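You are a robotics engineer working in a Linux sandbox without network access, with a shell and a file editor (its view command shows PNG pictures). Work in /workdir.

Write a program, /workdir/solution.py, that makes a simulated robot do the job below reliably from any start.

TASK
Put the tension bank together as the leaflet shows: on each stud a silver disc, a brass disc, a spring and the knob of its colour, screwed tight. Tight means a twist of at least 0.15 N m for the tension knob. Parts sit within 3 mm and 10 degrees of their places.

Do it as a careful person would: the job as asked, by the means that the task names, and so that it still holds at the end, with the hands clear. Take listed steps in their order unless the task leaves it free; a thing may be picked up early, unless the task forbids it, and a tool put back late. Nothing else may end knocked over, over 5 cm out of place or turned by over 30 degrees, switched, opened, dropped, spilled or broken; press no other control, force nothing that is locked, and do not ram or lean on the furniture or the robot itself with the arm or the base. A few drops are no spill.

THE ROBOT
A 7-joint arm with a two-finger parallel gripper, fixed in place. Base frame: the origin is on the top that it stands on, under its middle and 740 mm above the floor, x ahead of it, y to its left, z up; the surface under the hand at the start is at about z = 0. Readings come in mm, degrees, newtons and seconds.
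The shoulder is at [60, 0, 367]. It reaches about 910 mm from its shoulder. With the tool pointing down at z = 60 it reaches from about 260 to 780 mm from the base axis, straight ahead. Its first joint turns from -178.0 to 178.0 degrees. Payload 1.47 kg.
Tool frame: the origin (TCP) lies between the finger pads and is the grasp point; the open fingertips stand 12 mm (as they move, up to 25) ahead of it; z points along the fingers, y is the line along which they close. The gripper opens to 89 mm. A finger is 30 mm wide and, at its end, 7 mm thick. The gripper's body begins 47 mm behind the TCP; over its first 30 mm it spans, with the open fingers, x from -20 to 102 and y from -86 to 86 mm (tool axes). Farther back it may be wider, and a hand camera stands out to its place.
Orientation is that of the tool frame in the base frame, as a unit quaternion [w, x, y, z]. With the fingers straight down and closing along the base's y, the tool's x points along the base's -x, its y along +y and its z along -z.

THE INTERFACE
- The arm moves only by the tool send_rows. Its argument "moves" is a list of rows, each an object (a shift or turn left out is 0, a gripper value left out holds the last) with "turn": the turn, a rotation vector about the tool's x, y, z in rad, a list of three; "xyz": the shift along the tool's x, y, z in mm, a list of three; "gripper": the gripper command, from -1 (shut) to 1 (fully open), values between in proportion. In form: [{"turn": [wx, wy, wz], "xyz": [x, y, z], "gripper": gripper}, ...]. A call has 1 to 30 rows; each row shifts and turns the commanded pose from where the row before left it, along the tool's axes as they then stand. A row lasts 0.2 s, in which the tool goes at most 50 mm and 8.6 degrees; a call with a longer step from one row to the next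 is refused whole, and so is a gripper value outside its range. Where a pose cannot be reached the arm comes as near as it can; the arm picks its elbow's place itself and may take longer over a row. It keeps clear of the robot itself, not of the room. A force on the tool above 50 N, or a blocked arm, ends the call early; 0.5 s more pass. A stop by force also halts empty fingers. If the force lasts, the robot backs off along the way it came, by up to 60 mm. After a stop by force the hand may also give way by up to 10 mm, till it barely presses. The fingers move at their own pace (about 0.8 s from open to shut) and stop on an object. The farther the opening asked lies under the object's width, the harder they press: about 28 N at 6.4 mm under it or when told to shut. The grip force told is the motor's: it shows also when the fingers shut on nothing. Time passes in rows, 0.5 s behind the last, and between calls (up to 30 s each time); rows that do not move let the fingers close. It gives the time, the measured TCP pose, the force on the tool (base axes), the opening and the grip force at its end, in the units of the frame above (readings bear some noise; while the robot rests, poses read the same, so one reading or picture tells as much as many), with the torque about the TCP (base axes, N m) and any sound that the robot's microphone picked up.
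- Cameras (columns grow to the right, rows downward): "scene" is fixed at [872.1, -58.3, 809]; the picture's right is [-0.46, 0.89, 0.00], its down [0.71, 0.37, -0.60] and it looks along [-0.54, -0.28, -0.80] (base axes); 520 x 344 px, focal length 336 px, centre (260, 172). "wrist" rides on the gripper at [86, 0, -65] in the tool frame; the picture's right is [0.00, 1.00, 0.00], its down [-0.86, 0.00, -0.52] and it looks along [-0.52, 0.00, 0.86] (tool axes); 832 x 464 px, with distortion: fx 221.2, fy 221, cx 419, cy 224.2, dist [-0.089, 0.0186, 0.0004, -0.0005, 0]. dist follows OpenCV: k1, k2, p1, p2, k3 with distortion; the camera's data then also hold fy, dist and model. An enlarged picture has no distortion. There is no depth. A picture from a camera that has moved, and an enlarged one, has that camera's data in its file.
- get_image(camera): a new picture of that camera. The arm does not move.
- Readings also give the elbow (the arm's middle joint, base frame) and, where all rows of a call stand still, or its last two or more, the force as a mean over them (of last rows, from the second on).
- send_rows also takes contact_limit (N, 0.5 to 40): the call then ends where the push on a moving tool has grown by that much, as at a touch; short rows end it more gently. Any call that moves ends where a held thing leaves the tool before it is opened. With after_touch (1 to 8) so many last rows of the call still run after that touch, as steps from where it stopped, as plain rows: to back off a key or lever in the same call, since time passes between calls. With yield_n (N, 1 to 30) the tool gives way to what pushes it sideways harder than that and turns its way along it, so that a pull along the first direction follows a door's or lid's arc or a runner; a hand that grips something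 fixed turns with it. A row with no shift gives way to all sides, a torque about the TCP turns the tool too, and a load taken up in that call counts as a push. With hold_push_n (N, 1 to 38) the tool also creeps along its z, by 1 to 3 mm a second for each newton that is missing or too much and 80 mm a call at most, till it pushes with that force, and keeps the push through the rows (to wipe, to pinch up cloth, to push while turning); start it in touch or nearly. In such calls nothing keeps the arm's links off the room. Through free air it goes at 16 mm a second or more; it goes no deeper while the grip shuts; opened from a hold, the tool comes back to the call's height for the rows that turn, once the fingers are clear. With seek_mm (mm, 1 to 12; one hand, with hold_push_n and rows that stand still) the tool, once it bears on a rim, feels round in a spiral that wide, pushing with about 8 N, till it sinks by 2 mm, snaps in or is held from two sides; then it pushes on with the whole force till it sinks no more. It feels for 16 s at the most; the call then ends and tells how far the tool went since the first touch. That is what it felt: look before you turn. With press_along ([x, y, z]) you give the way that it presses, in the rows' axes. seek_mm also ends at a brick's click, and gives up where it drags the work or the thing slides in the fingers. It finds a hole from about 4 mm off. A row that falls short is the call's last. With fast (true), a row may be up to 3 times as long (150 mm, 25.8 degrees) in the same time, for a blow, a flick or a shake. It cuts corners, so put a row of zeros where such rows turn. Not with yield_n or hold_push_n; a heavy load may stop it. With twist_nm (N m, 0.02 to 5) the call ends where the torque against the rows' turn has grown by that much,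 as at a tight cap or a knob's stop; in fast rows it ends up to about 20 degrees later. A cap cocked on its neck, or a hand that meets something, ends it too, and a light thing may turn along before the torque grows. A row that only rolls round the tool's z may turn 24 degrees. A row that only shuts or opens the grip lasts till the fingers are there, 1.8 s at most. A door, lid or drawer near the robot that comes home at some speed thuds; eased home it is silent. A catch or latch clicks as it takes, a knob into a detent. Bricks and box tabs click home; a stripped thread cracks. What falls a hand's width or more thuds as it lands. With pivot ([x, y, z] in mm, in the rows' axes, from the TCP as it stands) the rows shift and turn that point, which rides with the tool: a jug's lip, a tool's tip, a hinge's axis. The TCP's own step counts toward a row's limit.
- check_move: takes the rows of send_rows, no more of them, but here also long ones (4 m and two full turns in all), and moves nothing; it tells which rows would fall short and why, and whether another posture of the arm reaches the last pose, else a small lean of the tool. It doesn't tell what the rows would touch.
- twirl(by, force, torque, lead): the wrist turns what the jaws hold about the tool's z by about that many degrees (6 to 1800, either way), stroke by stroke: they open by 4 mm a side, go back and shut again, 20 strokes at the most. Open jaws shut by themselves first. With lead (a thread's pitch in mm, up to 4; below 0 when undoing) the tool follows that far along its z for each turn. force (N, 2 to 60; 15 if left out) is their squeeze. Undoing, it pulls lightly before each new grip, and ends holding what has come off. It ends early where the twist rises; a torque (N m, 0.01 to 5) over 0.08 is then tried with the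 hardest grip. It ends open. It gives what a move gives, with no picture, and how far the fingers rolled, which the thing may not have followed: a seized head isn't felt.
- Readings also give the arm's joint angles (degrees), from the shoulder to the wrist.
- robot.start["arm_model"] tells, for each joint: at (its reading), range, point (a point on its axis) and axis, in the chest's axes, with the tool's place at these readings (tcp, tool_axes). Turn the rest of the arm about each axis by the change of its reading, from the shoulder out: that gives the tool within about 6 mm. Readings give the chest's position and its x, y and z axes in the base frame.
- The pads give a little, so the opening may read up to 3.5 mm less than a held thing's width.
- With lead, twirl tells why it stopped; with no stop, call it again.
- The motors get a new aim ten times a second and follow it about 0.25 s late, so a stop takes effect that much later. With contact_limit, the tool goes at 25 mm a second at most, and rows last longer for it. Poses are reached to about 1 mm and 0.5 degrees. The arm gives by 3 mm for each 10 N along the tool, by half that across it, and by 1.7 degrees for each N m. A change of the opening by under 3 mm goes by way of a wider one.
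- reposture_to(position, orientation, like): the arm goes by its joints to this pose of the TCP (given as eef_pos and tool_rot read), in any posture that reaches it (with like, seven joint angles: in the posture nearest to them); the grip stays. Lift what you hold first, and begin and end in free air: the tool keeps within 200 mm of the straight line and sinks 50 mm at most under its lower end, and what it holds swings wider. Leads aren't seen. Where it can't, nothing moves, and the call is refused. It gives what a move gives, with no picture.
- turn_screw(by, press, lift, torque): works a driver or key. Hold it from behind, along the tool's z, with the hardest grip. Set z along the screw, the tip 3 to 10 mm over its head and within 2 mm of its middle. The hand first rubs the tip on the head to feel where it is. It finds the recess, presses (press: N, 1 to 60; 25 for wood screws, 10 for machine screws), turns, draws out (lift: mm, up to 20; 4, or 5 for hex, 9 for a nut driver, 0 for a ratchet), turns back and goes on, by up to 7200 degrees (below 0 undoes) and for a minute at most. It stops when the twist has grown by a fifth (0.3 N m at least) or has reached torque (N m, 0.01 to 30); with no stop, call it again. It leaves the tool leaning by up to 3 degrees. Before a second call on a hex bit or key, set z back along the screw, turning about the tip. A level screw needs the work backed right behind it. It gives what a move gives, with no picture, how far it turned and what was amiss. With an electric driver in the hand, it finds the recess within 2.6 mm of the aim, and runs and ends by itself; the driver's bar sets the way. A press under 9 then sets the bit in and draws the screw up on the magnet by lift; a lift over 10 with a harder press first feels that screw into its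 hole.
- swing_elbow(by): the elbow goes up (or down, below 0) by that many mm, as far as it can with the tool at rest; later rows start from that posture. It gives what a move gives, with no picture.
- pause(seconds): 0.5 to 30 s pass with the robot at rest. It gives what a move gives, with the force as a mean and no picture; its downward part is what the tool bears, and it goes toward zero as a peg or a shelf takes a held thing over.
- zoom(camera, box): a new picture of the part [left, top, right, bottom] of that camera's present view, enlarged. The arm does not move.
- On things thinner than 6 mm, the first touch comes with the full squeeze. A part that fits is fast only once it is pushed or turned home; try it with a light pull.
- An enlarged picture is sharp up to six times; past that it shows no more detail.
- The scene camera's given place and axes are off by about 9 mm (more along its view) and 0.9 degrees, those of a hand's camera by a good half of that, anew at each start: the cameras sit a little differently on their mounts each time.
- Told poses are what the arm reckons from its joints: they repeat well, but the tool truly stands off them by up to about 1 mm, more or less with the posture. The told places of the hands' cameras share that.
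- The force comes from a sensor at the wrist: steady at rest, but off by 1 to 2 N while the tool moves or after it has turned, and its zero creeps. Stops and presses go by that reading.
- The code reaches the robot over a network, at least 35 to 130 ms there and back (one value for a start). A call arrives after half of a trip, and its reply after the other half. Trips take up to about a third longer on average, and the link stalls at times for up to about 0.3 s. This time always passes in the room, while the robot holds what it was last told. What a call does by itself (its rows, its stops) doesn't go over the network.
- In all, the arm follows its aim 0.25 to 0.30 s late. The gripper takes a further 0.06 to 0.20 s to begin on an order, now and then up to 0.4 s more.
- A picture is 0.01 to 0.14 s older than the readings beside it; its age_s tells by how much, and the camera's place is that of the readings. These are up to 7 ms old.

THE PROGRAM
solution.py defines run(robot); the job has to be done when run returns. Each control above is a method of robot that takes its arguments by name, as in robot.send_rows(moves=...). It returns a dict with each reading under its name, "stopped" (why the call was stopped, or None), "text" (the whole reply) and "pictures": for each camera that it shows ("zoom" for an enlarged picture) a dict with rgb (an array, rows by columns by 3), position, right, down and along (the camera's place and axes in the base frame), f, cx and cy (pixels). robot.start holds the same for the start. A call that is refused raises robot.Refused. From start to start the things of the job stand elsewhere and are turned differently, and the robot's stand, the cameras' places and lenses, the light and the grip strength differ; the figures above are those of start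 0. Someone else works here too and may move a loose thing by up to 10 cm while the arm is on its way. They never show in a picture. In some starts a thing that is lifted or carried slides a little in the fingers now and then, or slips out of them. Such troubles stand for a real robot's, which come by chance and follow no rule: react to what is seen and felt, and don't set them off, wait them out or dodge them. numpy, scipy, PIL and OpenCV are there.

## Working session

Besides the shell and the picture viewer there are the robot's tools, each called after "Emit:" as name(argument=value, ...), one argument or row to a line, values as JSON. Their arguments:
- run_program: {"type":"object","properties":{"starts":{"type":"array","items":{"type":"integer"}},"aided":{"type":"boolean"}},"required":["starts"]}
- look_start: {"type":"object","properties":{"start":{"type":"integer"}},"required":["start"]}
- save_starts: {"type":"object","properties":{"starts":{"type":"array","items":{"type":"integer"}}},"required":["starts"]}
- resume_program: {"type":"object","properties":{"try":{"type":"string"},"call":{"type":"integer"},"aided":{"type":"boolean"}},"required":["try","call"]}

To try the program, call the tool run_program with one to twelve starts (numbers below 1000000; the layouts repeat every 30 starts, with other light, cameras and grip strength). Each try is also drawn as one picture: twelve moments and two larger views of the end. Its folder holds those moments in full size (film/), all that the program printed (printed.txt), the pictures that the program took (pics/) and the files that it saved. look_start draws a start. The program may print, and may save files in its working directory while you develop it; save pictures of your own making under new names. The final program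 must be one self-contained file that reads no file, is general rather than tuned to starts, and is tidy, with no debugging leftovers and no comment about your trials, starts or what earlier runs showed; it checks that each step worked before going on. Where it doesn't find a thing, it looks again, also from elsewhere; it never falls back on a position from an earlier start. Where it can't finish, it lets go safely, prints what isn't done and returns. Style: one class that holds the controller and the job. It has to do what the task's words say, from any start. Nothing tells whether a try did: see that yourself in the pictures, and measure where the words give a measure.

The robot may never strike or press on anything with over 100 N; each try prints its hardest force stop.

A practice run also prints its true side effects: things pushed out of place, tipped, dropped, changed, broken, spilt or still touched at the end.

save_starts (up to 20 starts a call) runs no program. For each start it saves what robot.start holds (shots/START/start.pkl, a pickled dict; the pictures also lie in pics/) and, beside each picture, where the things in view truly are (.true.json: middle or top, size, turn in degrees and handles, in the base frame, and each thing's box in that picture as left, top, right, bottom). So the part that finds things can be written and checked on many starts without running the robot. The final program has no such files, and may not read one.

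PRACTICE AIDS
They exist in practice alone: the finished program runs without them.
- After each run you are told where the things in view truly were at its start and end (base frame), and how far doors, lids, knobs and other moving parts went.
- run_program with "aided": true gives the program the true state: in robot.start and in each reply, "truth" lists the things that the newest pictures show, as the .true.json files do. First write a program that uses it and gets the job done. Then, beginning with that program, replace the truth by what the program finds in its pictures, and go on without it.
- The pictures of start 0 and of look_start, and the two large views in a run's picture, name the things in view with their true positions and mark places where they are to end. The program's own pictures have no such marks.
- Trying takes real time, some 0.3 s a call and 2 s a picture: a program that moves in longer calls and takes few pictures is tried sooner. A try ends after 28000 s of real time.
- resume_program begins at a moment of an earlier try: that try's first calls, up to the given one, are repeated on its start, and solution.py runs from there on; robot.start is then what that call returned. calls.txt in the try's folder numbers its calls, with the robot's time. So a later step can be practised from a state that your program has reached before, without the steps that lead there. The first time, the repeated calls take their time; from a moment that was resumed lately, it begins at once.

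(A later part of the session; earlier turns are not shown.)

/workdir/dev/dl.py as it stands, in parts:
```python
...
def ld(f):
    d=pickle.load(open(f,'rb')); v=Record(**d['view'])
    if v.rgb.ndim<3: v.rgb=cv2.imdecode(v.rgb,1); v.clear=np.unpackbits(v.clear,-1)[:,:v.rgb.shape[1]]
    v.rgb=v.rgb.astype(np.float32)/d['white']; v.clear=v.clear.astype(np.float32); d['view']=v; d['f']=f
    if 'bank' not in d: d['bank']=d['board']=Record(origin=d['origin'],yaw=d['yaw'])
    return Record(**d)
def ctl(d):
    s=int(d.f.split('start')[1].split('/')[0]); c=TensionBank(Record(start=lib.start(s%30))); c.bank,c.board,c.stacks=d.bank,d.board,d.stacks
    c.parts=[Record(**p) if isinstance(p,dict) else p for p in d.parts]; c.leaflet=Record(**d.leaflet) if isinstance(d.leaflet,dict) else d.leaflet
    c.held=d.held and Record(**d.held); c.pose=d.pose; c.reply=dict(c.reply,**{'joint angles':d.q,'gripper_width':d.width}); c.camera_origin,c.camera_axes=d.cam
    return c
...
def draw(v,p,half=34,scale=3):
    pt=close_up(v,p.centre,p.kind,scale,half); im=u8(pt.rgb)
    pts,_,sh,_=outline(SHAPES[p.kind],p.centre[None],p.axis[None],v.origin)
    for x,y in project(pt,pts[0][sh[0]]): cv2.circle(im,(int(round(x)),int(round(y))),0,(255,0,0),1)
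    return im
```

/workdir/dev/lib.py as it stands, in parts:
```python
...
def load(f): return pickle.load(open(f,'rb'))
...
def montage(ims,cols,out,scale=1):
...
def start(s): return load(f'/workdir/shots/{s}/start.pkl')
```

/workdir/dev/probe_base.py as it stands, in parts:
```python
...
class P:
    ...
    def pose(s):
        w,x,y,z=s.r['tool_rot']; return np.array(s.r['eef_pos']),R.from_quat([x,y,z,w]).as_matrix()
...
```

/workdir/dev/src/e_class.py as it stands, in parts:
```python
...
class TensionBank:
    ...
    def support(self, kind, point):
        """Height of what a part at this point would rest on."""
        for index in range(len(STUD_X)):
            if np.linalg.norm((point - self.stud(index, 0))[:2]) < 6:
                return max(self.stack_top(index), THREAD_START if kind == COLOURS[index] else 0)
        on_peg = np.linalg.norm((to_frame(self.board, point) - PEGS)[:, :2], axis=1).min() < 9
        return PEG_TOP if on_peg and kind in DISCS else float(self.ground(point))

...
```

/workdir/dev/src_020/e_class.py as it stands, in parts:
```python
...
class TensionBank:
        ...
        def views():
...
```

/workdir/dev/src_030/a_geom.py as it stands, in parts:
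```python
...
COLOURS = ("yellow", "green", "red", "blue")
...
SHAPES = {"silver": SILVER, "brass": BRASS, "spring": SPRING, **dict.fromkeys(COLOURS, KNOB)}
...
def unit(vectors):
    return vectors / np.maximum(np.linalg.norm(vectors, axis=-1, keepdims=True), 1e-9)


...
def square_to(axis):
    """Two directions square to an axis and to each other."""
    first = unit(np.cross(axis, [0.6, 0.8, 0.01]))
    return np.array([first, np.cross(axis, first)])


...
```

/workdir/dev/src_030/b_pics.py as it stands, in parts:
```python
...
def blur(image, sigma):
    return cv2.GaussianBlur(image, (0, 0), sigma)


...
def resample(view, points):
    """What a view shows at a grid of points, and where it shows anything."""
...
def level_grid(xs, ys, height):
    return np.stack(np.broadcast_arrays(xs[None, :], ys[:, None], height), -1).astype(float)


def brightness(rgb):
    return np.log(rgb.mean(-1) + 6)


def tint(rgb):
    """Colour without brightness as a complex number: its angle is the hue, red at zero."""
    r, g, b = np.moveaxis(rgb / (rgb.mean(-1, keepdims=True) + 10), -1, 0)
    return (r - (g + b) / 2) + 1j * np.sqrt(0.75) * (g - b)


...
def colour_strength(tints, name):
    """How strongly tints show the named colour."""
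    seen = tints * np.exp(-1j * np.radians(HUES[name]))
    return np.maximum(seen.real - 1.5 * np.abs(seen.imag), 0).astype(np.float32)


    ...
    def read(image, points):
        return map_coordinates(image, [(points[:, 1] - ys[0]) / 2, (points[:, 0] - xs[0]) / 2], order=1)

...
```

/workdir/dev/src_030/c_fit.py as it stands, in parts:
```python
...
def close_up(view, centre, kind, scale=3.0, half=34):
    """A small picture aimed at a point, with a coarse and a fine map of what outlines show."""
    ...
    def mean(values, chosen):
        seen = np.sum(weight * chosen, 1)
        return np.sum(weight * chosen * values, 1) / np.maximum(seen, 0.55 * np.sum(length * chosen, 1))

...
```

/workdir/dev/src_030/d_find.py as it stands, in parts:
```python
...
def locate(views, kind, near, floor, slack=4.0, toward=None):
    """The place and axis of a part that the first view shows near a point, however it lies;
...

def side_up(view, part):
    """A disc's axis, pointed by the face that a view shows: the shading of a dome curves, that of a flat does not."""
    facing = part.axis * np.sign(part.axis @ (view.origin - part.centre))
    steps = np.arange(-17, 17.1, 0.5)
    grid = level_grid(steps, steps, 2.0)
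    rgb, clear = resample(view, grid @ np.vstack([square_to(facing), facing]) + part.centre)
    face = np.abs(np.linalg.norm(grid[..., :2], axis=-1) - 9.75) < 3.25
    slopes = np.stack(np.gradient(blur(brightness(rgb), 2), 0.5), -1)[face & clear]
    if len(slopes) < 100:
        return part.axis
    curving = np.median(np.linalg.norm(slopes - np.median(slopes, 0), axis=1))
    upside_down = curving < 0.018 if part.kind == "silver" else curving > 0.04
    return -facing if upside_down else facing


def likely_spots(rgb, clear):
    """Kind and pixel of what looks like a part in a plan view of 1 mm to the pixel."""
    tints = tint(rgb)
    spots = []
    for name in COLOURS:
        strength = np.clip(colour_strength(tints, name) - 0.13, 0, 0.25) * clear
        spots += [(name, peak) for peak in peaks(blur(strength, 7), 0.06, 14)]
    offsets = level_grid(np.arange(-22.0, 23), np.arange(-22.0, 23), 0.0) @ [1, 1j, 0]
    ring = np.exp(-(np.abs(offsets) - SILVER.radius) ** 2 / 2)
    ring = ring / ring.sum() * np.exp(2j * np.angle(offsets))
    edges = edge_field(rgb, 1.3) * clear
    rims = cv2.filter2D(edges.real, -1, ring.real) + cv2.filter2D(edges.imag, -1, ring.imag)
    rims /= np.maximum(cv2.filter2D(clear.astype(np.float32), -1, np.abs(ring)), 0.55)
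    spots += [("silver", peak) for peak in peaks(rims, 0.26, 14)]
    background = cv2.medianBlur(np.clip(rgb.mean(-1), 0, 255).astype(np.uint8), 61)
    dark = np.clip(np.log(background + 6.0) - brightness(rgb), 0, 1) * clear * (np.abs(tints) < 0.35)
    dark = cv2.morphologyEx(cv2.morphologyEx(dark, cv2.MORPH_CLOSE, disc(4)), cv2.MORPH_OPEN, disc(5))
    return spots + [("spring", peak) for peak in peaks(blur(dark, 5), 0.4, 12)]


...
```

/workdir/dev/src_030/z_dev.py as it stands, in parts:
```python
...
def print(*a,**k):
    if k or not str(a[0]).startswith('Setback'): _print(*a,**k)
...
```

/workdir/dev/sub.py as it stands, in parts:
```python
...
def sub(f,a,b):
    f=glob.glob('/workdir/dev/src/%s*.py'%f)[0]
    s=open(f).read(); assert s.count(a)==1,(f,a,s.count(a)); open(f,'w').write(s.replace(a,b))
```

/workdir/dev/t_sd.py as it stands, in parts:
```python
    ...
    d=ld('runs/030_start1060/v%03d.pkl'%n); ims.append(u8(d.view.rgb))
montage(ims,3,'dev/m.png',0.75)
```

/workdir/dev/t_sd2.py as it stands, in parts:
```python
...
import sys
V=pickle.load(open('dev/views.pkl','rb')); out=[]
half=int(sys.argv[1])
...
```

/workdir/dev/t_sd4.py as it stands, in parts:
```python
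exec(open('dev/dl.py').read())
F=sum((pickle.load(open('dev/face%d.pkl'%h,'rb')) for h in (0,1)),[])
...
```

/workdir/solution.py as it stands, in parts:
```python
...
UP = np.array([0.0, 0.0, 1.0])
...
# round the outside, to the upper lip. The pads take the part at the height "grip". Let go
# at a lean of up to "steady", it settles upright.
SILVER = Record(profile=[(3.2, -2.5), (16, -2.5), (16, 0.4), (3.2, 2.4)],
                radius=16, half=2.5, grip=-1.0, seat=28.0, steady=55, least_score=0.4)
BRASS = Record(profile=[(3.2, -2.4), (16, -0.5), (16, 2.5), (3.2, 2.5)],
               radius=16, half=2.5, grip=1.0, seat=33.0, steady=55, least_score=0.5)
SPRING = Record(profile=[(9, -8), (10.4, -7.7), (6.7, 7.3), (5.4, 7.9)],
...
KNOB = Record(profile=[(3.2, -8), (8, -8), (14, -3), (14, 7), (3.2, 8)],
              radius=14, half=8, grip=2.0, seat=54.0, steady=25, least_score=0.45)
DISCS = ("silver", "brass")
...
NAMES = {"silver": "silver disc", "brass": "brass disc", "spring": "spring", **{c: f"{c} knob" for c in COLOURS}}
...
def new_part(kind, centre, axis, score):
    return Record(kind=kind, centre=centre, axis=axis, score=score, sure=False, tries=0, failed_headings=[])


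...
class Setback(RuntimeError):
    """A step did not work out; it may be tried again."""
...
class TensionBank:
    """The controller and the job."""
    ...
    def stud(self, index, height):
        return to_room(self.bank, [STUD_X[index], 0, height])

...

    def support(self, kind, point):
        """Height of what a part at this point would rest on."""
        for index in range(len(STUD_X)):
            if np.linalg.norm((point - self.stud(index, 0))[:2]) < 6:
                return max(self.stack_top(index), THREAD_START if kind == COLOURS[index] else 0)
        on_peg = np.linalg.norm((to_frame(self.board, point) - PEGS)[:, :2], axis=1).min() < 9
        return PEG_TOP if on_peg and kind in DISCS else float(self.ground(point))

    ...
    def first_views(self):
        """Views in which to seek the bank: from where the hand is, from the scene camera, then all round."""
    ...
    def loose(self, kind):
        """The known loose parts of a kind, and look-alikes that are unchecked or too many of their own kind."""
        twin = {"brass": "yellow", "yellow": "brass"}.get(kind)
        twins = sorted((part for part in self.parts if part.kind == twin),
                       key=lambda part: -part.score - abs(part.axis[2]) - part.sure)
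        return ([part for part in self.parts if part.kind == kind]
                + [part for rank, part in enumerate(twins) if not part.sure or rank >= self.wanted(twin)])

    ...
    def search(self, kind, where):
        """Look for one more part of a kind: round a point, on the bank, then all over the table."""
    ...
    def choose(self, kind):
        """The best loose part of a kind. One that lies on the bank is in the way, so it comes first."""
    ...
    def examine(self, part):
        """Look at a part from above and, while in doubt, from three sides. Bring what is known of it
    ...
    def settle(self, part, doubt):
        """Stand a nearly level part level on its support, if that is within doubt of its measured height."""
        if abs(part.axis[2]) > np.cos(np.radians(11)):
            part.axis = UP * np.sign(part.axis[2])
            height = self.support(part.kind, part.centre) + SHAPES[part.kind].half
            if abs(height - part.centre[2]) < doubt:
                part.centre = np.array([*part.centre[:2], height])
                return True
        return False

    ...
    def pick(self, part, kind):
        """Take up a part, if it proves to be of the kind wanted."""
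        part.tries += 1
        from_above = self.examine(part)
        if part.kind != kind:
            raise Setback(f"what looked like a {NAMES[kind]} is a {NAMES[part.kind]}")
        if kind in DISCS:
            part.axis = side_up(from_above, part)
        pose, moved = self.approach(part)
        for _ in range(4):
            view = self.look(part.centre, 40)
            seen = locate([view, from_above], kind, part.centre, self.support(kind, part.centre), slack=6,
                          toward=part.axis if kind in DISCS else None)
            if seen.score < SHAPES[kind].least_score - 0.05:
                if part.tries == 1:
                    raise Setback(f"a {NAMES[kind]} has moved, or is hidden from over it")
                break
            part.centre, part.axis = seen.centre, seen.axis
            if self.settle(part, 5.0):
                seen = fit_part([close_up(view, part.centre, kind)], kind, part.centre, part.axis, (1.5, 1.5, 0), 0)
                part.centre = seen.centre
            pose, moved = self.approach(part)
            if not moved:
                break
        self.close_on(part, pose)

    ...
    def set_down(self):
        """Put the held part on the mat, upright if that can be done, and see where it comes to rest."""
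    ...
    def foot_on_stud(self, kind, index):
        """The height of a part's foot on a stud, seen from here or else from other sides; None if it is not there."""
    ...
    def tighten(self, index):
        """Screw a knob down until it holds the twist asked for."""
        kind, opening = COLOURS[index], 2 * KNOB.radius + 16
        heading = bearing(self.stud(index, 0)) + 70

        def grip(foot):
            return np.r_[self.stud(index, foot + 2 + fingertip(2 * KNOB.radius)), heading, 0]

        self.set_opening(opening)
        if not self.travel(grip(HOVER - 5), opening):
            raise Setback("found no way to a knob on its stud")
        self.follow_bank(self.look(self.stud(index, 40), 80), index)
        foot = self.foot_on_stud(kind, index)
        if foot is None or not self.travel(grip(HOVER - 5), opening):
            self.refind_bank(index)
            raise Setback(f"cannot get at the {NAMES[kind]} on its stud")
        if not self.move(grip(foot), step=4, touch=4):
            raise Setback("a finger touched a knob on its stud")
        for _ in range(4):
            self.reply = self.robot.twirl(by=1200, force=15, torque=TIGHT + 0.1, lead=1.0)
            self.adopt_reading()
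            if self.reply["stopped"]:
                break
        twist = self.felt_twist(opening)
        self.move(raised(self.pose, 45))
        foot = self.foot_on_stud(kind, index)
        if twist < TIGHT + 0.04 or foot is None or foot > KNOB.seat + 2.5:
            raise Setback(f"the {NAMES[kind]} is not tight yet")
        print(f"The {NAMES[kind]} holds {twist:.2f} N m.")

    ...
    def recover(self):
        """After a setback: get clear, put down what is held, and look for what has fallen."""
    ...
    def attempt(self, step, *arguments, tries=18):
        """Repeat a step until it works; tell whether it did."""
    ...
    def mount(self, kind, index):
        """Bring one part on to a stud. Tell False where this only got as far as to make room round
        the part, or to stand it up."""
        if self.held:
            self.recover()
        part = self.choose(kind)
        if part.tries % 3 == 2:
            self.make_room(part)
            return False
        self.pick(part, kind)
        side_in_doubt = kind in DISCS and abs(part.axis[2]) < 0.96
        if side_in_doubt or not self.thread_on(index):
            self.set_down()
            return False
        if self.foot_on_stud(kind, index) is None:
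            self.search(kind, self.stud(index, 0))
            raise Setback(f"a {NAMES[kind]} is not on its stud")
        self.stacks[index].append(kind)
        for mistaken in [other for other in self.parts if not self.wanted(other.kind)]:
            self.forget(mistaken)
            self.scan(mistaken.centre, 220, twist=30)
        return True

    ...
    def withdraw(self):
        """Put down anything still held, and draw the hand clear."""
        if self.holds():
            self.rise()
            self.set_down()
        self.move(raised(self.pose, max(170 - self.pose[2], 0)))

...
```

```bash
cd /workdir; cp -r dev/src dev/src_038; cat > dev/t_sd5.py <<'E'
exec(open('dev/dl.py').read())
V=pickle.load(open('dev/views.pkl','rb'))
def un(view,part,q=80):
    shape = SHAPES[part.kind]
    sight = part.axis @ unit(view.origin - part.centre)
    facing = part.axis * np.sign(sight)
    steps = np.arange(-17, 17.1, 0.5)
    grid = level_grid(steps, steps, shape.half - 0.5)
    rgb, clear = resample(view, grid @ np.vstack([square_to(facing), facing]) + part.centre)
    radii = np.linalg.norm(grid[..., :2], axis=-1)
    s = np.stack(np.gradient(blur(brightness(rgb), 1), 0.5), -1)[(radii > 6.5) & (radii < shape.radius - 3) & clear]
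    return sight,np.percentile(np.linalg.norm(s-np.median(s,0),axis=1),q)
seen=set(); ims=[]
for f,tag,u,c in V:
    t=u.get('tilt') or 0
    if 'knob' not in u['name'] or tag not in('examine',) or t<8: continue
    d=ld(f); key=(f.split('/')[1],tuple(u['centre']),tuple(np.round(d.pose[3:]/10)))
    if key in seen: continue
    seen.add(key); C=ctl(d); tc=np.array(u['centre'],float)
    tn=tint(close_up(d.view,tc,'silver',1.,11).rgb); kind=max(COLOURS,key=lambda k:colour_strength(tn,k).mean())
    p=locate([d.view],kind,c,C.support(kind,c))
    s,v=un(d.view,p); print(f,kind,t,p.axis,'score %.2f'%p.score,'d',p.centre-tc,'sight %.2f un %.0f'%(s,v*1000))
    im=draw(d.view,p,22,5); cv2.putText(im,'%d s%.2f u%.0f'%(t,s,v*1000),(2,14),0,.5,(255,0,255)); ims.append(im)
montage(ims,8,'dev/m.png')
E
python3 dev/t_sd5.py
```

```text
runs/016_start25/v072.pkl red 33 [-0.06 -0.55  0.83] score 0.78 d [-0.54  0.41 -0.18] sight 0.81 un 5
runs/016_start29/v072.pkl red 90 [-0.07  1.   -0.03] score 0.73 d [-0.43 -0.41  0.  ] sight -0.06 un 156
runs/017_start3/v129.pkl red 90 [ 0.55 -0.83 -0.09] score 0.68 d [-0.27 -0.01  0.  ] sight -0.08 un 120
runs/018_start64/v140.pkl yellow 14 [ 0.16 -0.07  0.98] score 0.62 d [-1.34 -1.52  0.82] sight 1.00 un 9
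runs/020_start110/v127.pkl yellow 43 [-0.35  0.57  0.74] score 0.74 d [ 0.23 -0.08 -1.18] sight 0.76 un 11
runs/020_start114/v156.pkl blue 90 [-0.98  0.19 -0.03] score 0.56 d [-0.13  0.44 -0.  ] sight -0.12 un 111
runs/020_start114/v157.pkl blue 90 [-0.98  0.2  -0.04] score 0.56 d [1.35 0.32 0.  ] sight 0.06 un 107
runs/020_start114/v158.pkl blue 90 [-0.97  0.22 -0.05] score 0.57 d [0.7  0.18 1.33] sight -0.54 un 148
runs/020_start114/v159.pkl blue 90 [-0.98  0.21 -0.06] score 0.59 d [ 1.1   0.39 -0.  ] sight 0.12 un 53
runs/020_start64/v115.pkl green 90 [ 0.12  0.99 -0.01] score 0.56 d [-0.2   0.09 -0.  ] sight -0.07 un 137
runs/020_start67/v109.pkl red 36 [-0.38 -0.46  0.8 ] score 0.70 d [-1.23  0.74 -0.18] sight 0.81 un 16
runs/020_start68/v199.pkl green 90 [ 0.   -1.    0.01] score 0.57 d [-0.14 -0.81  0.  ] sight -0.07 un 132
runs/020_start68/v200.pkl green 90 [0.01 1.   0.  ] score 0.44 d [-0.09 -3.67  1.33] sight 0.54 un 361
runs/020_start68/v201.pkl green 90 [0.08 0.99 0.13] score 0.48 d [-0.03 -2.47 -0.  ] sight -0.05 un 70
runs/020_start68/v202.pkl green 90 [-0.06  0.98  0.19] score 0.56 d [ 0.17 -3.68  0.  ] sight -0.04 un 80
runs/028_start110/v083.pkl green 130 [ 0.09  0.72 -0.69] score 0.52 d [ 0.16 -0.94 -2.64] sight -0.60 un 198
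runs/028_start110/v084.pkl green 130 [ 0.11  0.71 -0.69] score 0.48 d [ 1.43 -1.38 -2.64] sight -0.43 un 321
runs/028_start110/v085.pkl green 130 [ 0.05  0.73 -0.69] score 0.49 d [-2.14 -0.47 -2.64] sight -0.62 un 219
runs/028_start110/v086.pkl green 130 [ 0.11  0.71 -0.69] score 0.56 d [ 0.76 -0.32 -2.64] sight -0.87 un 202
runs/028_start110/v090.pkl green 90 [-0.98 -0.21 -0.03] score 0.48 d [-0.68 -1.32 -0.  ] sight -0.16 un 139
runs/028_start110/v091.pkl green 90 [-0.97 -0.23 -0.03] score 0.47 d [ 0.33 -1.31 -0.  ] sight -0.23 un 154
runs/028_start110/v092.pkl green 90 [-0.98 -0.18 -0.03] score 0.51 d [-0.56 -0.87  0.  ] sight -0.37 un 161
runs/028_start110/v093.pkl green 90 [-0.98 -0.2   0.02] score 0.54 d [-0.43 -0.91  0.  ] sight 0.56 un 31
runs/028_start132/v104.pkl yellow 180 [ 0. -0.  1.] score 0.73 d [ 0.16  0.08 -0.  ] sight 0.99 un 139
runs/028_start68/v136.pkl green 90 [-0.31 -0.95 -0.04] score 0.50 d [-0.39 -0.66  0.  ] sight -0.12 un 96
runs/028_start68/v137.pkl green 90 [-0.28 -0.96 -0.03] score 0.49 d [ 0.79 -0.78  0.  ] sight -0.34 un 207
runs/028_start68/v138.pkl green 90 [-0.35 -0.94 -0.04] score 0.48 d [-0.82 -0.13  0.  ] sight -0.28 un 128
runs/028_start68/v139.pkl green 90 [0.36 0.92 0.16] score 0.54 d [-0.4  -1.93  0.  ] sight -0.04 un 110
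runs/028_start89/v086.pkl red 90 [-0.06  1.   -0.04] score 0.71 d [-1.07 -1.16 -0.  ] sight -0.06 un 157
runs/028_start89/v091.pkl red 90 [-0.39  0.92  0.04] score 0.67 d [-1.5  -0.13  0.  ] sight 0.04 un 70
runs/030_start1012/v083.pkl yellow 180 [-0.  0.  1.] score 0.69 d [-0.49 -0.9  -0.  ] sight 0.99 un 114
runs/030_start1015/v094.pkl yellow 90 [-1.    0.02 -0.01] score 0.66 d [-0.22 -0.72 -0.  ] sight -0.07 un 140
runs/030_start1015/v100.pkl yellow 90 [-0.38  0.92 -0.08] score 0.71 d [ 0.55 -0.16  0.  ] sight -0.07 un 98
runs/030_start1015/v110.pkl green 93 [-0.39 -0.92  0.01] score 0.47 d [-0.1  -1.58 -0.  ] sight -0.09 un 95
runs/030_start1015/v111.pkl green 93 [-0.39 -0.92  0.01] score 0.49 d [ 0.65 -1.42 -0.  ] sight -0.40 un 160
runs/030_start1015/v112.pkl green 93 [-0.37 -0.93 -0.01] score 0.51 d [ 0.02 -1.53 -0.  ] sight -0.08 un 157
runs/030_start1015/v113.pkl green 93 [-0.4  -0.92 -0.02] score 0.54 d [ 0.68 -1.02  0.  ] sight 0.38 un 28
runs/030_start1015/v120.pkl red 33 [-0.06 -0.54  0.84] score 0.79 d [-0.39 -0.34 -0.18] sight 0.80 un 6
runs/030_start1090/v083.pkl yellow 149 [ 0.37 -0.27 -0.89] score 0.55 d [-1.35 -0.17 -4.64] sight -0.82 un 247
runs/030_start1090/v084.pkl yellow 149 [-0.27  0.32  0.91] score 0.50 d [-1.56 -4.67 -7.18] sight 0.77 un 203
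runs/030_start1090/v085.pkl yellow 149 [ 0.38 -0.26 -0.89] score 0.54 d [-0.71  2.17 -4.64] sight -0.72 un 204
runs/030_start1090/v086.pkl yellow 149 [-0.52  0.38  0.77] score 0.56 d [ 1.43 -1.76 -4.38] sight 0.89 un 135
runs/030_start1090/v093.pkl yellow 180 [-0.  0.  1.] score 0.73 d [-0.26 -1.7   0.  ] sight 0.99 un 103
runs/030_start1090/v100.pkl yellow 180 [-0.  0.  1.] score 0.72 d [-1.04 -1.22  0.  ] sight 0.99 un 140
```

View /workdir/dev/m.png

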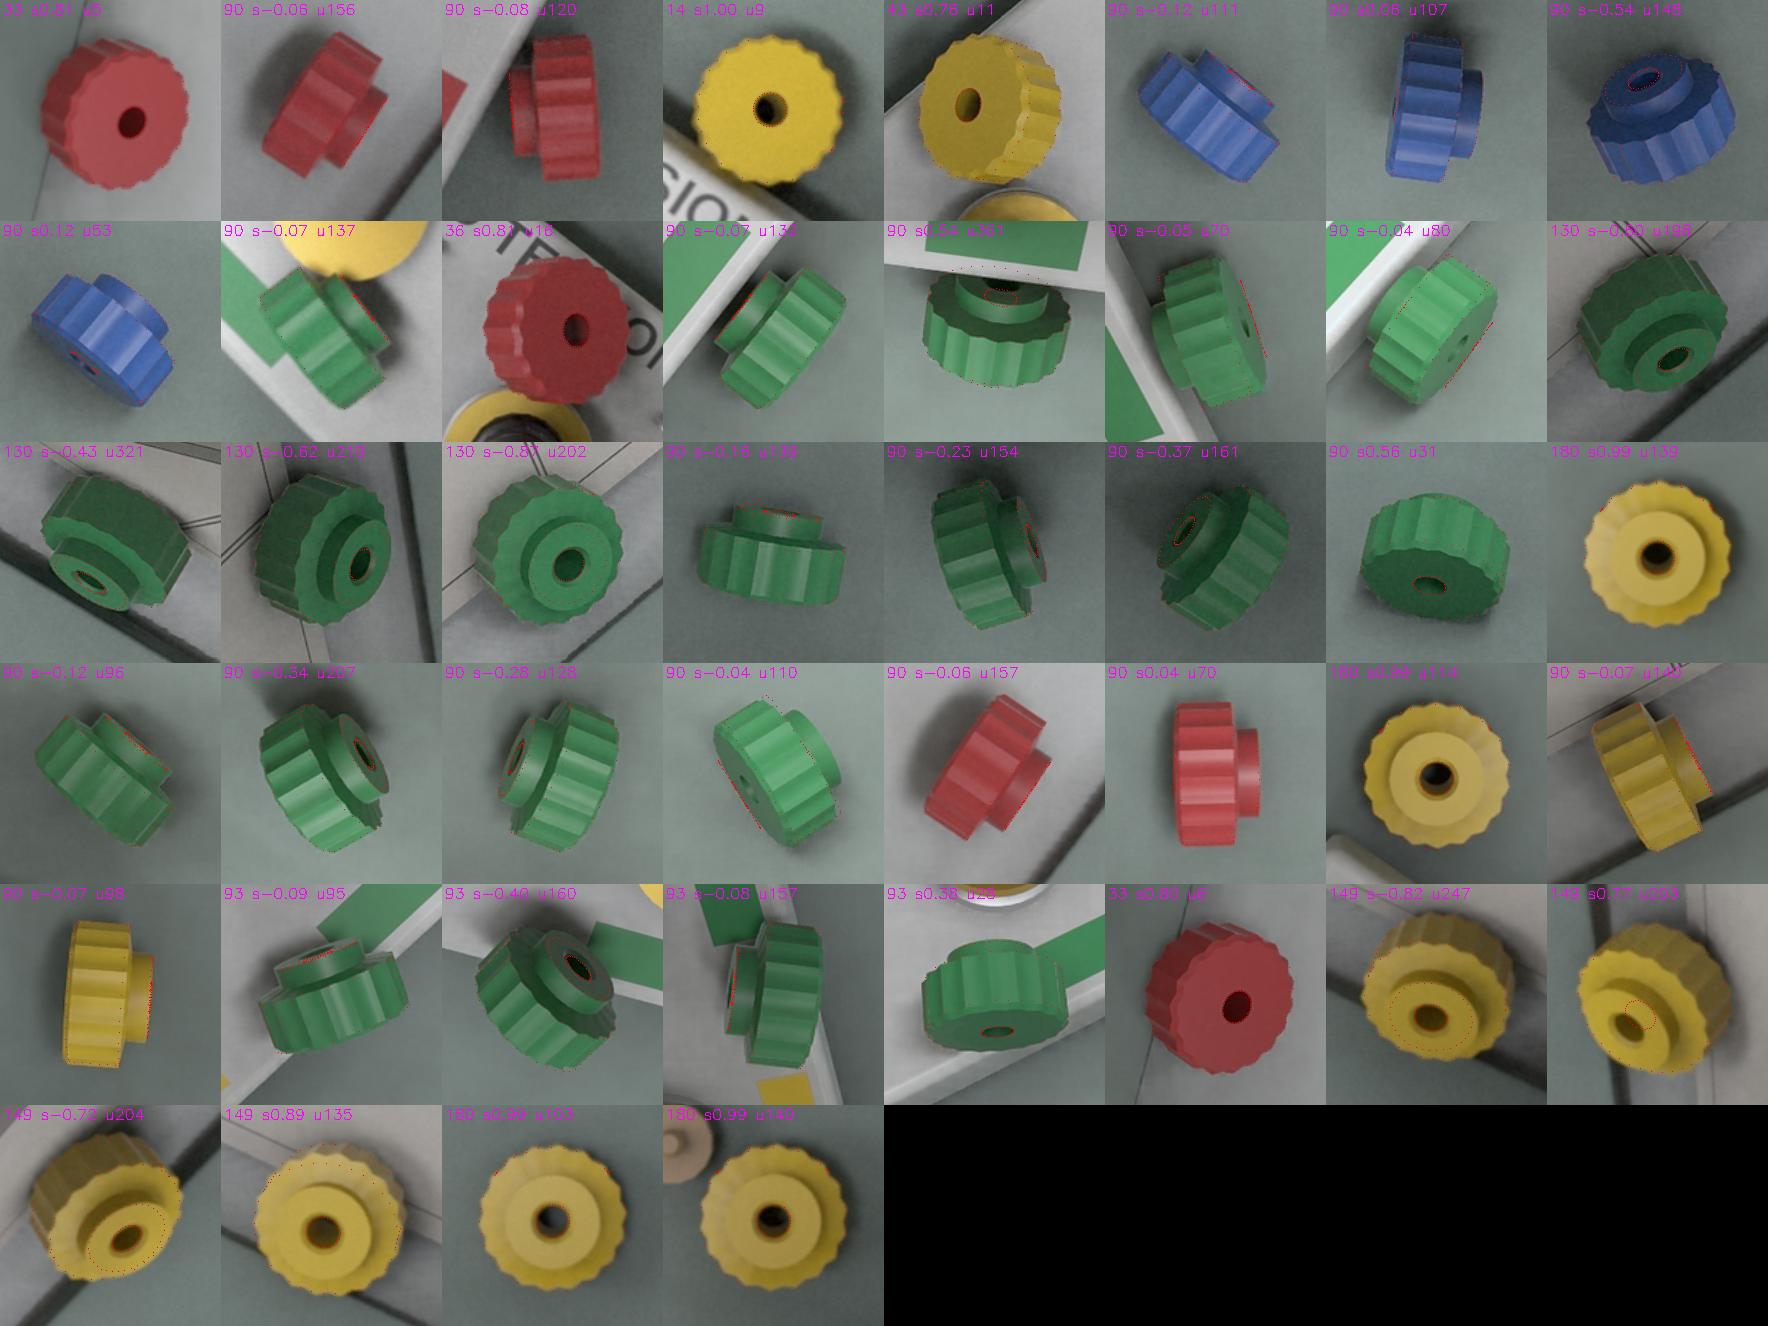

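```bash
cd /workdir; grep -h "^SITS \(yellow\|green\|red\|blue\)" runs/02[08]*/log.txt runs/030*/log.txt | awk '{print $3}' | sort -g | uniq -c | head -20 | tr '\n' ';'; echo; python3 - <<'E'
exec(open('/workdir/dev/sub.py').read())
sub('a_geom','''# at a lean of up to "steady", it settles upright.
''','''# at a lean of up to "steady", it settles upright. Its flat face is on the side "flat"; the
# shading of its other face is more uneven than "uneven" (a percentile and a limit).
''')
sub('a_geom','''steady=55, least_score=0.4)''','''steady=55, least_score=0.4, flat=-1, uneven=(50, 0.018))''')
sub('a_geom','''steady=55, least_score=0.5)''','''steady=55, least_score=0.5, flat=1, uneven=(50, 0.029))''')
sub('a_geom','''steady=25, least_score=0.45)''','''steady=25, least_score=0.45, flat=1, uneven=(80, 0.065))''')
s=open('dev/src/d_find.py').read()
a=s.index('def side_up'); b=s.index('def likely_spots')
s=s[:a]+'''def side_up(view, part):
    """A part's axis, pointed by the face that a view shows; None where its outline has to tell.
    A flat face is shaded evenly, a disc's dome and the boss under a knob are not."""
    shape, sight = SHAPES[part.kind], part.axis @ unit(view.origin - part.centre)
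    if part.kind == "spring" or (part.kind in COLOURS and abs(sight) < 0.6):
        return None
    facing = part.axis * np.sign(sight)
    steps = np.arange(-17, 17.1, 0.5)
    grid = level_grid(steps, steps, shape.half - 0.5)
    rgb, clear = resample(view, grid @ np.vstack([square_to(facing), facing]) + part.centre)
    radii = np.linalg.norm(grid[..., :2], axis=-1)
    face = (radii > 6.5) & (radii < shape.radius - 3) & clear
    if face.sum() < 100:
        return part.axis
    slopes = np.stack(np.gradient(blur(brightness(rgb), 1), 0.5), -1)[face]
    percentile, limit = shape.uneven
    even = np.percentile(np.linalg.norm(slopes - np.median(slopes, 0), axis=1), percentile) < limit
    return facing * (shape.flat if even else -shape.flat)


'''+s[b:]
open('dev/src/d_find.py','w').write(s)
sub('e_class','''    def support(self, kind, point):
        """Height of what a part at this point would rest on."""''','''    def support(self, kind, point, axis=UP):
        """Height of what a part at this point would rest on. Only an upright knob rests on its thread."""''')
sub('e_class','''THREAD_START if kind == COLOURS[index] else 0)''','''THREAD_START if kind == COLOURS[index] and axis[2] > 0 else 0)''')
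sub('f_job','''height = self.support(part.kind, part.centre) + SHAPES''','''height = self.support(part.kind, part.centre, part.axis) + SHAPES''')
sub('f_job','''        if kind in DISCS:
            part.axis = side_up(from_above, part)
''','''        toward = side_up(from_above, part)
        if toward is not None:
            part.axis = toward
            self.settle(part, 12.0)
''')
sub('f_job','''            seen = locate([view, from_above], kind, part.centre, self.support(kind, part.centre), slack=6,
                          toward=part.axis if kind in DISCS else None)
''','''            floor = self.support(kind, part.centre, part.axis)
            seen = locate([view, from_above], kind, part.centre, floor, slack=6, toward=toward)
''')
sub('f_job','''        if self.foot_on_stud(kind, index) is None:
            self.search(kind, self.stud(index, 0))
            raise Setback(f"a {NAMES[kind]} is not on its stud")
''','''        foot = self.foot_on_stud(kind, index)
        if foot is None:
            self.search(kind, self.stud(index, 0))
            raise Setback(f"a {NAMES[kind]} is not on its stud")
        if kind in COLOURS and foot < KNOB.seat + 1:
            self.parts.append(new_part(kind, self.stud(index, KNOB.seat + KNOB.half), -UP, 1.0))
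            raise Setback(f"the {NAMES[kind]} slid past its thread, so it is upside down")
''')
E
cat > dev/src/z_flip.py <<'E'


_side=side_up
LIE=[False]
def side_up(view,part):
    r=_side(view,part)
    if r is not None:
        shape=SHAPES[part.kind]; vals=[]
        lo,hi=0.,.5; keep=shape.uneven
        for _ in range(10):
            shape.uneven=(keep[0],(lo+hi)/2)
            if _side(view,part)@(view.origin-part.centre)*shape.flat>0: hi=(lo+hi)/2
            else: lo=(lo+hi)/2
        shape.uneven=keep
        log('SIDE',part.kind,'%.0f'%(1000*lo),J(r,2))
        if LIE[0] and r[2]<-.9: LIE[0]=False; log('LIED'); return -r
    return r
class Flip(Dev):
    wrong=False
    def grasp_poses(s,part):
        if not s.wrong: return super().grasp_poses(part)
        p=Record(**vars(part)); p.axis=-part.axis; p.centre=part.centre+2*SHAPES[p.kind].grip*part.axis
        return super().grasp_poses(p)
    def resting_places(s):
        if s.wrong: s.held.axis=-s.held.axis
        return super().resting_places()
    def invert(s,kind):
        log('INVERT',kind)
        if s.held: s.recover()
        part=s.choose(kind) if kind!='spring' or not hasattr(s,'sp') else min(s.loose(kind),key=lambda p:np.linalg.norm(p.centre-s.sp))
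        s.examine(part)
        u=min(s.robot.truth,key=lambda u:np.linalg.norm(np.array(u['centre'])-part.centre))
        if (u.get('tilt') or 0)>165:
            log('INVERTED',kind); part.score=5; return True
        s.wrong=True
        try:
            s.pick(part,kind); s.set_down(); s.sp=s.pose[:3].copy()
        finally: s.wrong=False
        return False
    def work(s):
        s.attempt(s.prepare,s.first_views(),tries=5)
        first=int(s.robot.start['pictures']['scene']['rgb'].sum())%4
        for k in DISCS: s.attempt(s.mount,k,first)
        TensionBank.attempt(s,s.invert,'spring',tries=4); s.attempt(s.mount,'spring',first)
        for j in range(4):
            i=(first+j)%4; k=COLOURS[i]
            TensionBank.attempt(s,s.invert,k,tries=4); LIE[0]=j==0
            s.attempt(s.mount,k,i)
        s.withdraw()
CHAOS=0
def run(robot):
    try: Flip(Spy(robot)).work()
    except Abort: print('ABORTED')
E
bash dev/mk.sh z_dev; cat dev/src/z_flip.py >> solution.py; python3 -c "import solution"; diff -r dev/src_038 dev/src | head -120
```

```text
      4 None;      1 -4.1;      1 -4.0;      1 -3.0;      1 -0.6;      1 -0.4;      1 -0.3;      8 -0.2;      1 -0.1;      2 -0.0;      4 0.0;      8 0.1;      3 0.2;      2 0.3;      1 0.7;      1 4.9;      1 5.0;      5 5.1;      4 5.2;      3 5.3;
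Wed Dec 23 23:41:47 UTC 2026
diff -r dev/src_038/a_geom.py dev/src/a_geom.py
45c45,46
< # at a lean of up to "steady", it settles upright.
---
> # at a lean of up to "steady", it settles upright. Its flat face is on the side "flat"; the
> # shading of its other face is more uneven than "uneven" (a percentile and a limit).
47c48
<                 radius=16, half=2.5, grip=-1.0, seat=28.0, steady=55, least_score=0.4)
---
>                 radius=16, half=2.5, grip=-1.0, seat=28.0, steady=55, least_score=0.4, flat=-1, uneven=(50, 0.018))
49c50
<                radius=16, half=2.5, grip=1.0, seat=33.0, steady=55, least_score=0.5)
---
>                radius=16, half=2.5, grip=1.0, seat=33.0, steady=55, least_score=0.5, flat=1, uneven=(50, 0.029))
53c54
<               radius=14, half=8, grip=2.0, seat=54.0, steady=25, least_score=0.45)
---
>               radius=14, half=8, grip=2.0, seat=54.0, steady=25, least_score=0.45, flat=1, uneven=(80, 0.065))
diff -r dev/src_038/d_find.py dev/src/d_find.py
63,64c63,68
<     """A disc's axis, pointed by the face that a view shows: the shading of a dome curves, that of a flat does not."""
<     facing = part.axis * np.sign(part.axis @ (view.origin - part.centre))
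---
>     """A part's axis, pointed by the face that a view shows; None where its outline has to tell.
>     A flat face is shaded evenly, a disc's dome and the boss under a knob are not."""
>     shape, sight = SHAPES[part.kind], part.axis @ unit(view.origin - part.centre)
>     if part.kind == "spring" or (part.kind in COLOURS and abs(sight) < 0.6):
>         return None
>     facing = part.axis * np.sign(sight)
66c70
<     grid = level_grid(steps, steps, 2.0)
---
>     grid = level_grid(steps, steps, shape.half - 0.5)
68,70c72,74
<     face = np.abs(np.linalg.norm(grid[..., :2], axis=-1) - 9.75) < 3.25
<     slopes = np.stack(np.gradient(blur(brightness(rgb), 2), 0.5), -1)[face & clear]
<     if len(slopes) < 100:
---
>     radii = np.linalg.norm(grid[..., :2], axis=-1)
>     face = (radii > 6.5) & (radii < shape.radius - 3) & clear
>     if face.sum() < 100:
72,74c76,79
<     curving = np.median(np.linalg.norm(slopes - np.median(slopes, 0), axis=1))
<     upside_down = curving < 0.018 if part.kind == "silver" else curving > 0.04
<     return -facing if upside_down else facing
---
>     slopes = np.stack(np.gradient(blur(brightness(rgb), 1), 0.5), -1)[face]
>     percentile, limit = shape.uneven
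>     even = np.percentile(np.linalg.norm(slopes - np.median(slopes, 0), axis=1), percentile) < limit
>     return facing * (shape.flat if even else -shape.flat)
diff -r dev/src_038/e_class.py dev/src/e_class.py
45,46c45,46
<     def support(self, kind, point):
<         """Height of what a part at this point would rest on."""
---
>     def support(self, kind, point, axis=UP):
>         """Height of what a part at this point would rest on. Only an upright knob rests on its thread."""
49c49
<                 return max(self.stack_top(index), THREAD_START if kind == COLOURS[index] else 0)
---
>                 return max(self.stack_top(index), THREAD_START if kind == COLOURS[index] and axis[2] > 0 else 0)
diff -r dev/src_038/f_job.py dev/src/f_job.py
167c167
<             height = self.support(part.kind, part.centre) + SHAPES[part.kind].half
---
>             height = self.support(part.kind, part.centre, part.axis) + SHAPES[part.kind].half
242,243c242,245
<         if kind in DISCS:
<             part.axis = side_up(from_above, part)
---
>         toward = side_up(from_above, part)
>         if toward is not None:
>             part.axis = toward
>             self.settle(part, 12.0)
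247,248c249,250
<             seen = locate([view, from_above], kind, part.centre, self.support(kind, part.centre), slack=6,
<                           toward=part.axis if kind in DISCS else None)
---
>             floor = self.support(kind, part.centre, part.axis)
>             seen = locate([view, from_above], kind, part.centre, floor, slack=6, toward=toward)
609c611,612
<         if self.foot_on_stud(kind, index) is None:
---
>         foot = self.foot_on_stud(kind, index)
>         if foot is None:
611a615,617
>         if kind in COLOURS and foot < KNOB.seat + 1:
>             self.parts.append(new_part(kind, self.stud(index, KNOB.seat + KNOB.half), -UP, 1.0))
>             raise Setback(f"the {NAMES[kind]} slid past its thread, so it is upside down")
Only in dev/src: z_flip.py
```

```bash
cd /workdir; for f in runs/02[08]*/log.txt runs/030*/log.txt; do grep -v "^  #\|^ pic\|^  check" $f | grep -A1 "^HOLE \(yellow\|green\|red\|blue\)" | grep "^SITS" | awk -v f=$f '{print $3, f}'; done | sort -g | head -14
```

```text
None runs/030_start1090/log.txt
-4.1 runs/030_start1090/log.txt
-4.0 runs/028_start132/log.txt
-3.0 runs/030_start1012/log.txt
0.7 runs/020_start110/log.txt
4.9 runs/028_start89/log.txt
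5.0 runs/030_start90/log.txt
5.1 runs/020_start90/log.txt
5.1 runs/028_start1030/log.txt
5.1 runs/028_start106/log.txt
5.2 runs/028_start68/log.txt
5.2 runs/030_start1060/log.txt
5.2 runs/030_start73/log.txt
5.3 runs/030_start1012/log.txt
```

Emit:
run_program(
  starts=[2030,2031,2032],
  aided=true,
)

```text
start 2030: the program ran to its end; ended at 1496 s after 923 calls; force stops 0; side effects: none; picture: runs/039_start2030/film.png
truly, at the start (base frame, mm): lower tension disc middle [250.0, 420.0, 19.0], turned 0.0 degrees; upper tension disc middle [640.0, 420.0, 19.0], turned 0.0 degrees; cone spring middle [133.0, 331.0, 16.0], turned 126.0 degrees; lower tension disc middle [185.0, 420.0, 19.0], turned 0.0 degrees; upper tension disc middle [705.0, 420.0, 19.0], turned 0.0 degrees; cone spring middle [347.0, 454.0, 16.0], turned 72.0 degrees; lower tension disc middle [250.0, 355.0, 19.0], turned 0.0 degrees; upper tension disc middle [640.0, 355.0, 19.0], turned 0.0 degrees; cone spring middle [453.0, 422.0, 16.0], turned -160.0 degrees; lower tension disc middle [185.0, 355.0, 19.0], turned 0.0 degrees; upper tension disc middle [705.0, 355.0, 19.0], turned 0.0 degrees; cone spring middle [402.0, 451.0, 16.0], turned -17.0 degrees; tension knob middle [457.0, 125.0, 8.0], turned 37.0 degrees; tension knob middle [587.0, 454.0, 16.0], turned 74.0 degrees; tension knob middle [395.0, 208.0, 16.0], turned -107.0 degrees; tension knob middle [797.0, 236.0, 16.0], turned -120.0 degrees
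truly, at the end (base frame, mm): lower tension disc middle [250.0, 420.0, 19.0], turned 0.0 degrees; upper tension disc middle [413.0, 335.0, 36.0], turned 6.0 degrees; cone spring middle [133.0, 331.0, 16.0], turned 126.0 degrees; lower tension disc middle [413.0, 335.0, 31.0], turned -33.0 degrees; upper tension disc middle [705.0, 420.0, 19.0], turned 0.0 degrees; cone spring middle [347.0, 454.0, 16.0], turned 72.0 degrees; lower tension disc middle [250.0, 355.0, 19.0], turned 0.0 degrees; upper tension disc middle [640.0, 355.0, 19.0], turned 0.0 degrees; cone spring middle [561.0, 182.0, 16.0], turned -35.0 degrees; lower tension disc middle [185.0, 355.0, 19.0], turned 0.0 degrees; upper tension disc middle [705.0, 355.0, 19.0], turned 0.0 degrees; cone spring middle [412.0, 336.0, 46.0], turned -1.0 degrees; tension knob middle [348.0, 335.0, 68.0], turned 34.0 degrees; tension knob middle [413.0, 335.0, 68.0], turned -84.0 degrees; tension knob middle [478.0, 335.0, 68.0], turned -84.0 degrees; tension knob middle [543.0, 335.0, 68.0], turned -77.0 degrees

start 2031: the program ran to its end; ended at 524 s after 334 calls; force stops 0; side effects: none; picture: runs/039_start2031/film.png
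truly, at the start (base frame, mm): lower tension disc middle [250.0, 420.0, 19.0], turned 0.0 degrees; upper tension disc middle [640.0, 420.0, 19.0], turned 0.0 degrees; cone spring middle [484.0, 448.0, 16.0], turned -90.0 degrees; lower tension disc middle [185.0, 420.0, 19.0], turned 0.0 degrees; upper tension disc middle [705.0, 420.0, 19.0], turned 0.0 degrees; lower tension disc middle [250.0, 355.0, 19.0], turned 0.0 degrees; upper tension disc middle [640.0, 355.0, 19.0], turned 0.0 degrees; cone spring middle [513.0, 132.0, 8.0], turned -45.0 degrees; lower tension disc middle [185.0, 355.0, 19.0], turned 0.0 degrees; upper tension disc middle [705.0, 355.0, 19.0], turned 0.0 degrees; cone spring middle [469.0, 146.0, 16.0], turned -94.0 degrees; tension knob middle [678.0, 292.0, 16.0], turned -19.0 degrees; tension knob middle [654.0, 188.0, 16.0], turned -22.0 degrees; tension knob middle [753.0, 397.0, 16.0], turned 165.0 degrees; tension knob middle [390.0, 421.0, 16.0], turned -98.0 degrees; tension bank middle [445.0, 335.0, 38.0], turned 0.0 degrees
truly, at the end (base frame, mm): lower tension disc middle [250.0, 420.0, 19.0], turned 0.0 degrees; upper tension disc middle [348.0, 335.0, 36.0], turned 14.0 degrees; cone spring middle [559.0, 225.0, 16.0], turned -30.0 degrees; upper tension disc middle [705.0, 420.0, 19.0], turned 0.0 degrees; upper tension disc middle [640.0, 355.0, 19.0], turned 0.0 degrees; upper tension disc middle [705.0, 355.0, 19.0], turned 0.0 degrees; cone spring middle [477.0, 218.0, 16.0], turned -84.0 degrees; tension knob middle [654.0, 188.0, 16.0], turned -22.0 degrees; tension knob middle [753.0, 397.0, 16.0], turned 165.0 degrees; tension knob middle [390.0, 421.0, 16.0], turned -98.0 degrees; tension bank middle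 [445.0, 335.0, 38.0], turned 0.0 degrees; tension bank board middle [445.0, 305.0, 10.0], turned 0.0 degrees; tension bank leaflet middle [533.0, 586.0, 133.0], turned -2.0 degrees
ABORTED

start 2032: the program ran to its end; ended at 1451 s after 928 calls; force stops 0; side effects: none; picture: runs/039_start2032/film.png
truly, at the start (base frame, mm): lower tension disc middle [403.0, 191.0, 19.0], turned -45.0 degrees; upper tension disc middle [679.0, -85.0, 19.0], turned -45.0 degrees; cone spring middle [591.0, 49.0, 16.0], turned 158.0 degrees; lower tension disc middle [357.0, 237.0, 19.0], turned -45.0 degrees; upper tension disc middle [725.0, -131.0, 19.0], turned -45.0 degrees; cone spring middle [359.0, -92.0, 16.0], turned -96.0 degrees; lower tension disc middle [357.0, 145.0, 19.0], turned -45.0 degrees; upper tension disc middle [633.0, -131.0, 19.0], turned -45.0 degrees; cone spring middle [261.0, 233.0, 16.0], turned -43.0 degrees; lower tension disc middle [311.0, 191.0, 19.0], turned -45.0 degrees; upper tension disc middle [679.0, -177.0, 19.0], turned -45.0 degrees; cone spring middle [190.0, -10.0, 8.0], turned 44.0 degrees; tension knob middle [791.0, -178.0, 16.0], turned 134.0 degrees; tension knob middle [617.0, -176.0, 16.0], turned 137.0 degrees; tension knob middle [629.0, -318.0, 16.0], turned 78.0 degrees; tension knob middle [482.0, -301.0, 8.0], turned -14.0 degrees
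truly, at the end (base frame, mm): lower tension disc middle [403.0, 191.0, 19.0], turned -45.0 degrees; upper tension disc middle [458.0, 16.0, 36.0], turned -38.0 degrees; cone spring middle [547.0, -239.0, 16.0], turned -45.0 degrees; lower tension disc middle [458.0, 16.0, 31.0], turned -73.0 degrees; upper tension disc middle [725.0, -131.0, 19.0], turned -45.0 degrees; cone spring middle [459.0, 15.0, 46.0], turned -93.0 degrees; lower tension disc middle [357.0, 145.0, 19.0], turned -45.0 degrees; upper tension disc middle [633.0, -131.0, 19.0], turned -45.0 degrees; cone spring middle [261.0, 233.0, 16.0], turned -43.0 degrees; lower tension disc middle [311.0, 191.0, 19.0], turned -45.0 degrees; upper tension disc middle [679.0, -177.0, 19.0], turned -45.0 degrees; cone spring middle [440.0, -135.0, 16.0], turned 2.0 degrees; tension knob middle [412.0, 62.0, 68.0], turned 102.0 degrees; tension knob middle [458.0, 16.0, 68.0], turned -80.0 degrees; tension knob middle [504.0, -30.0, 68.0], turned 131.0 degrees; tension knob middle [550.0, -76.0, 68.0], turned -24.0 degrees
```

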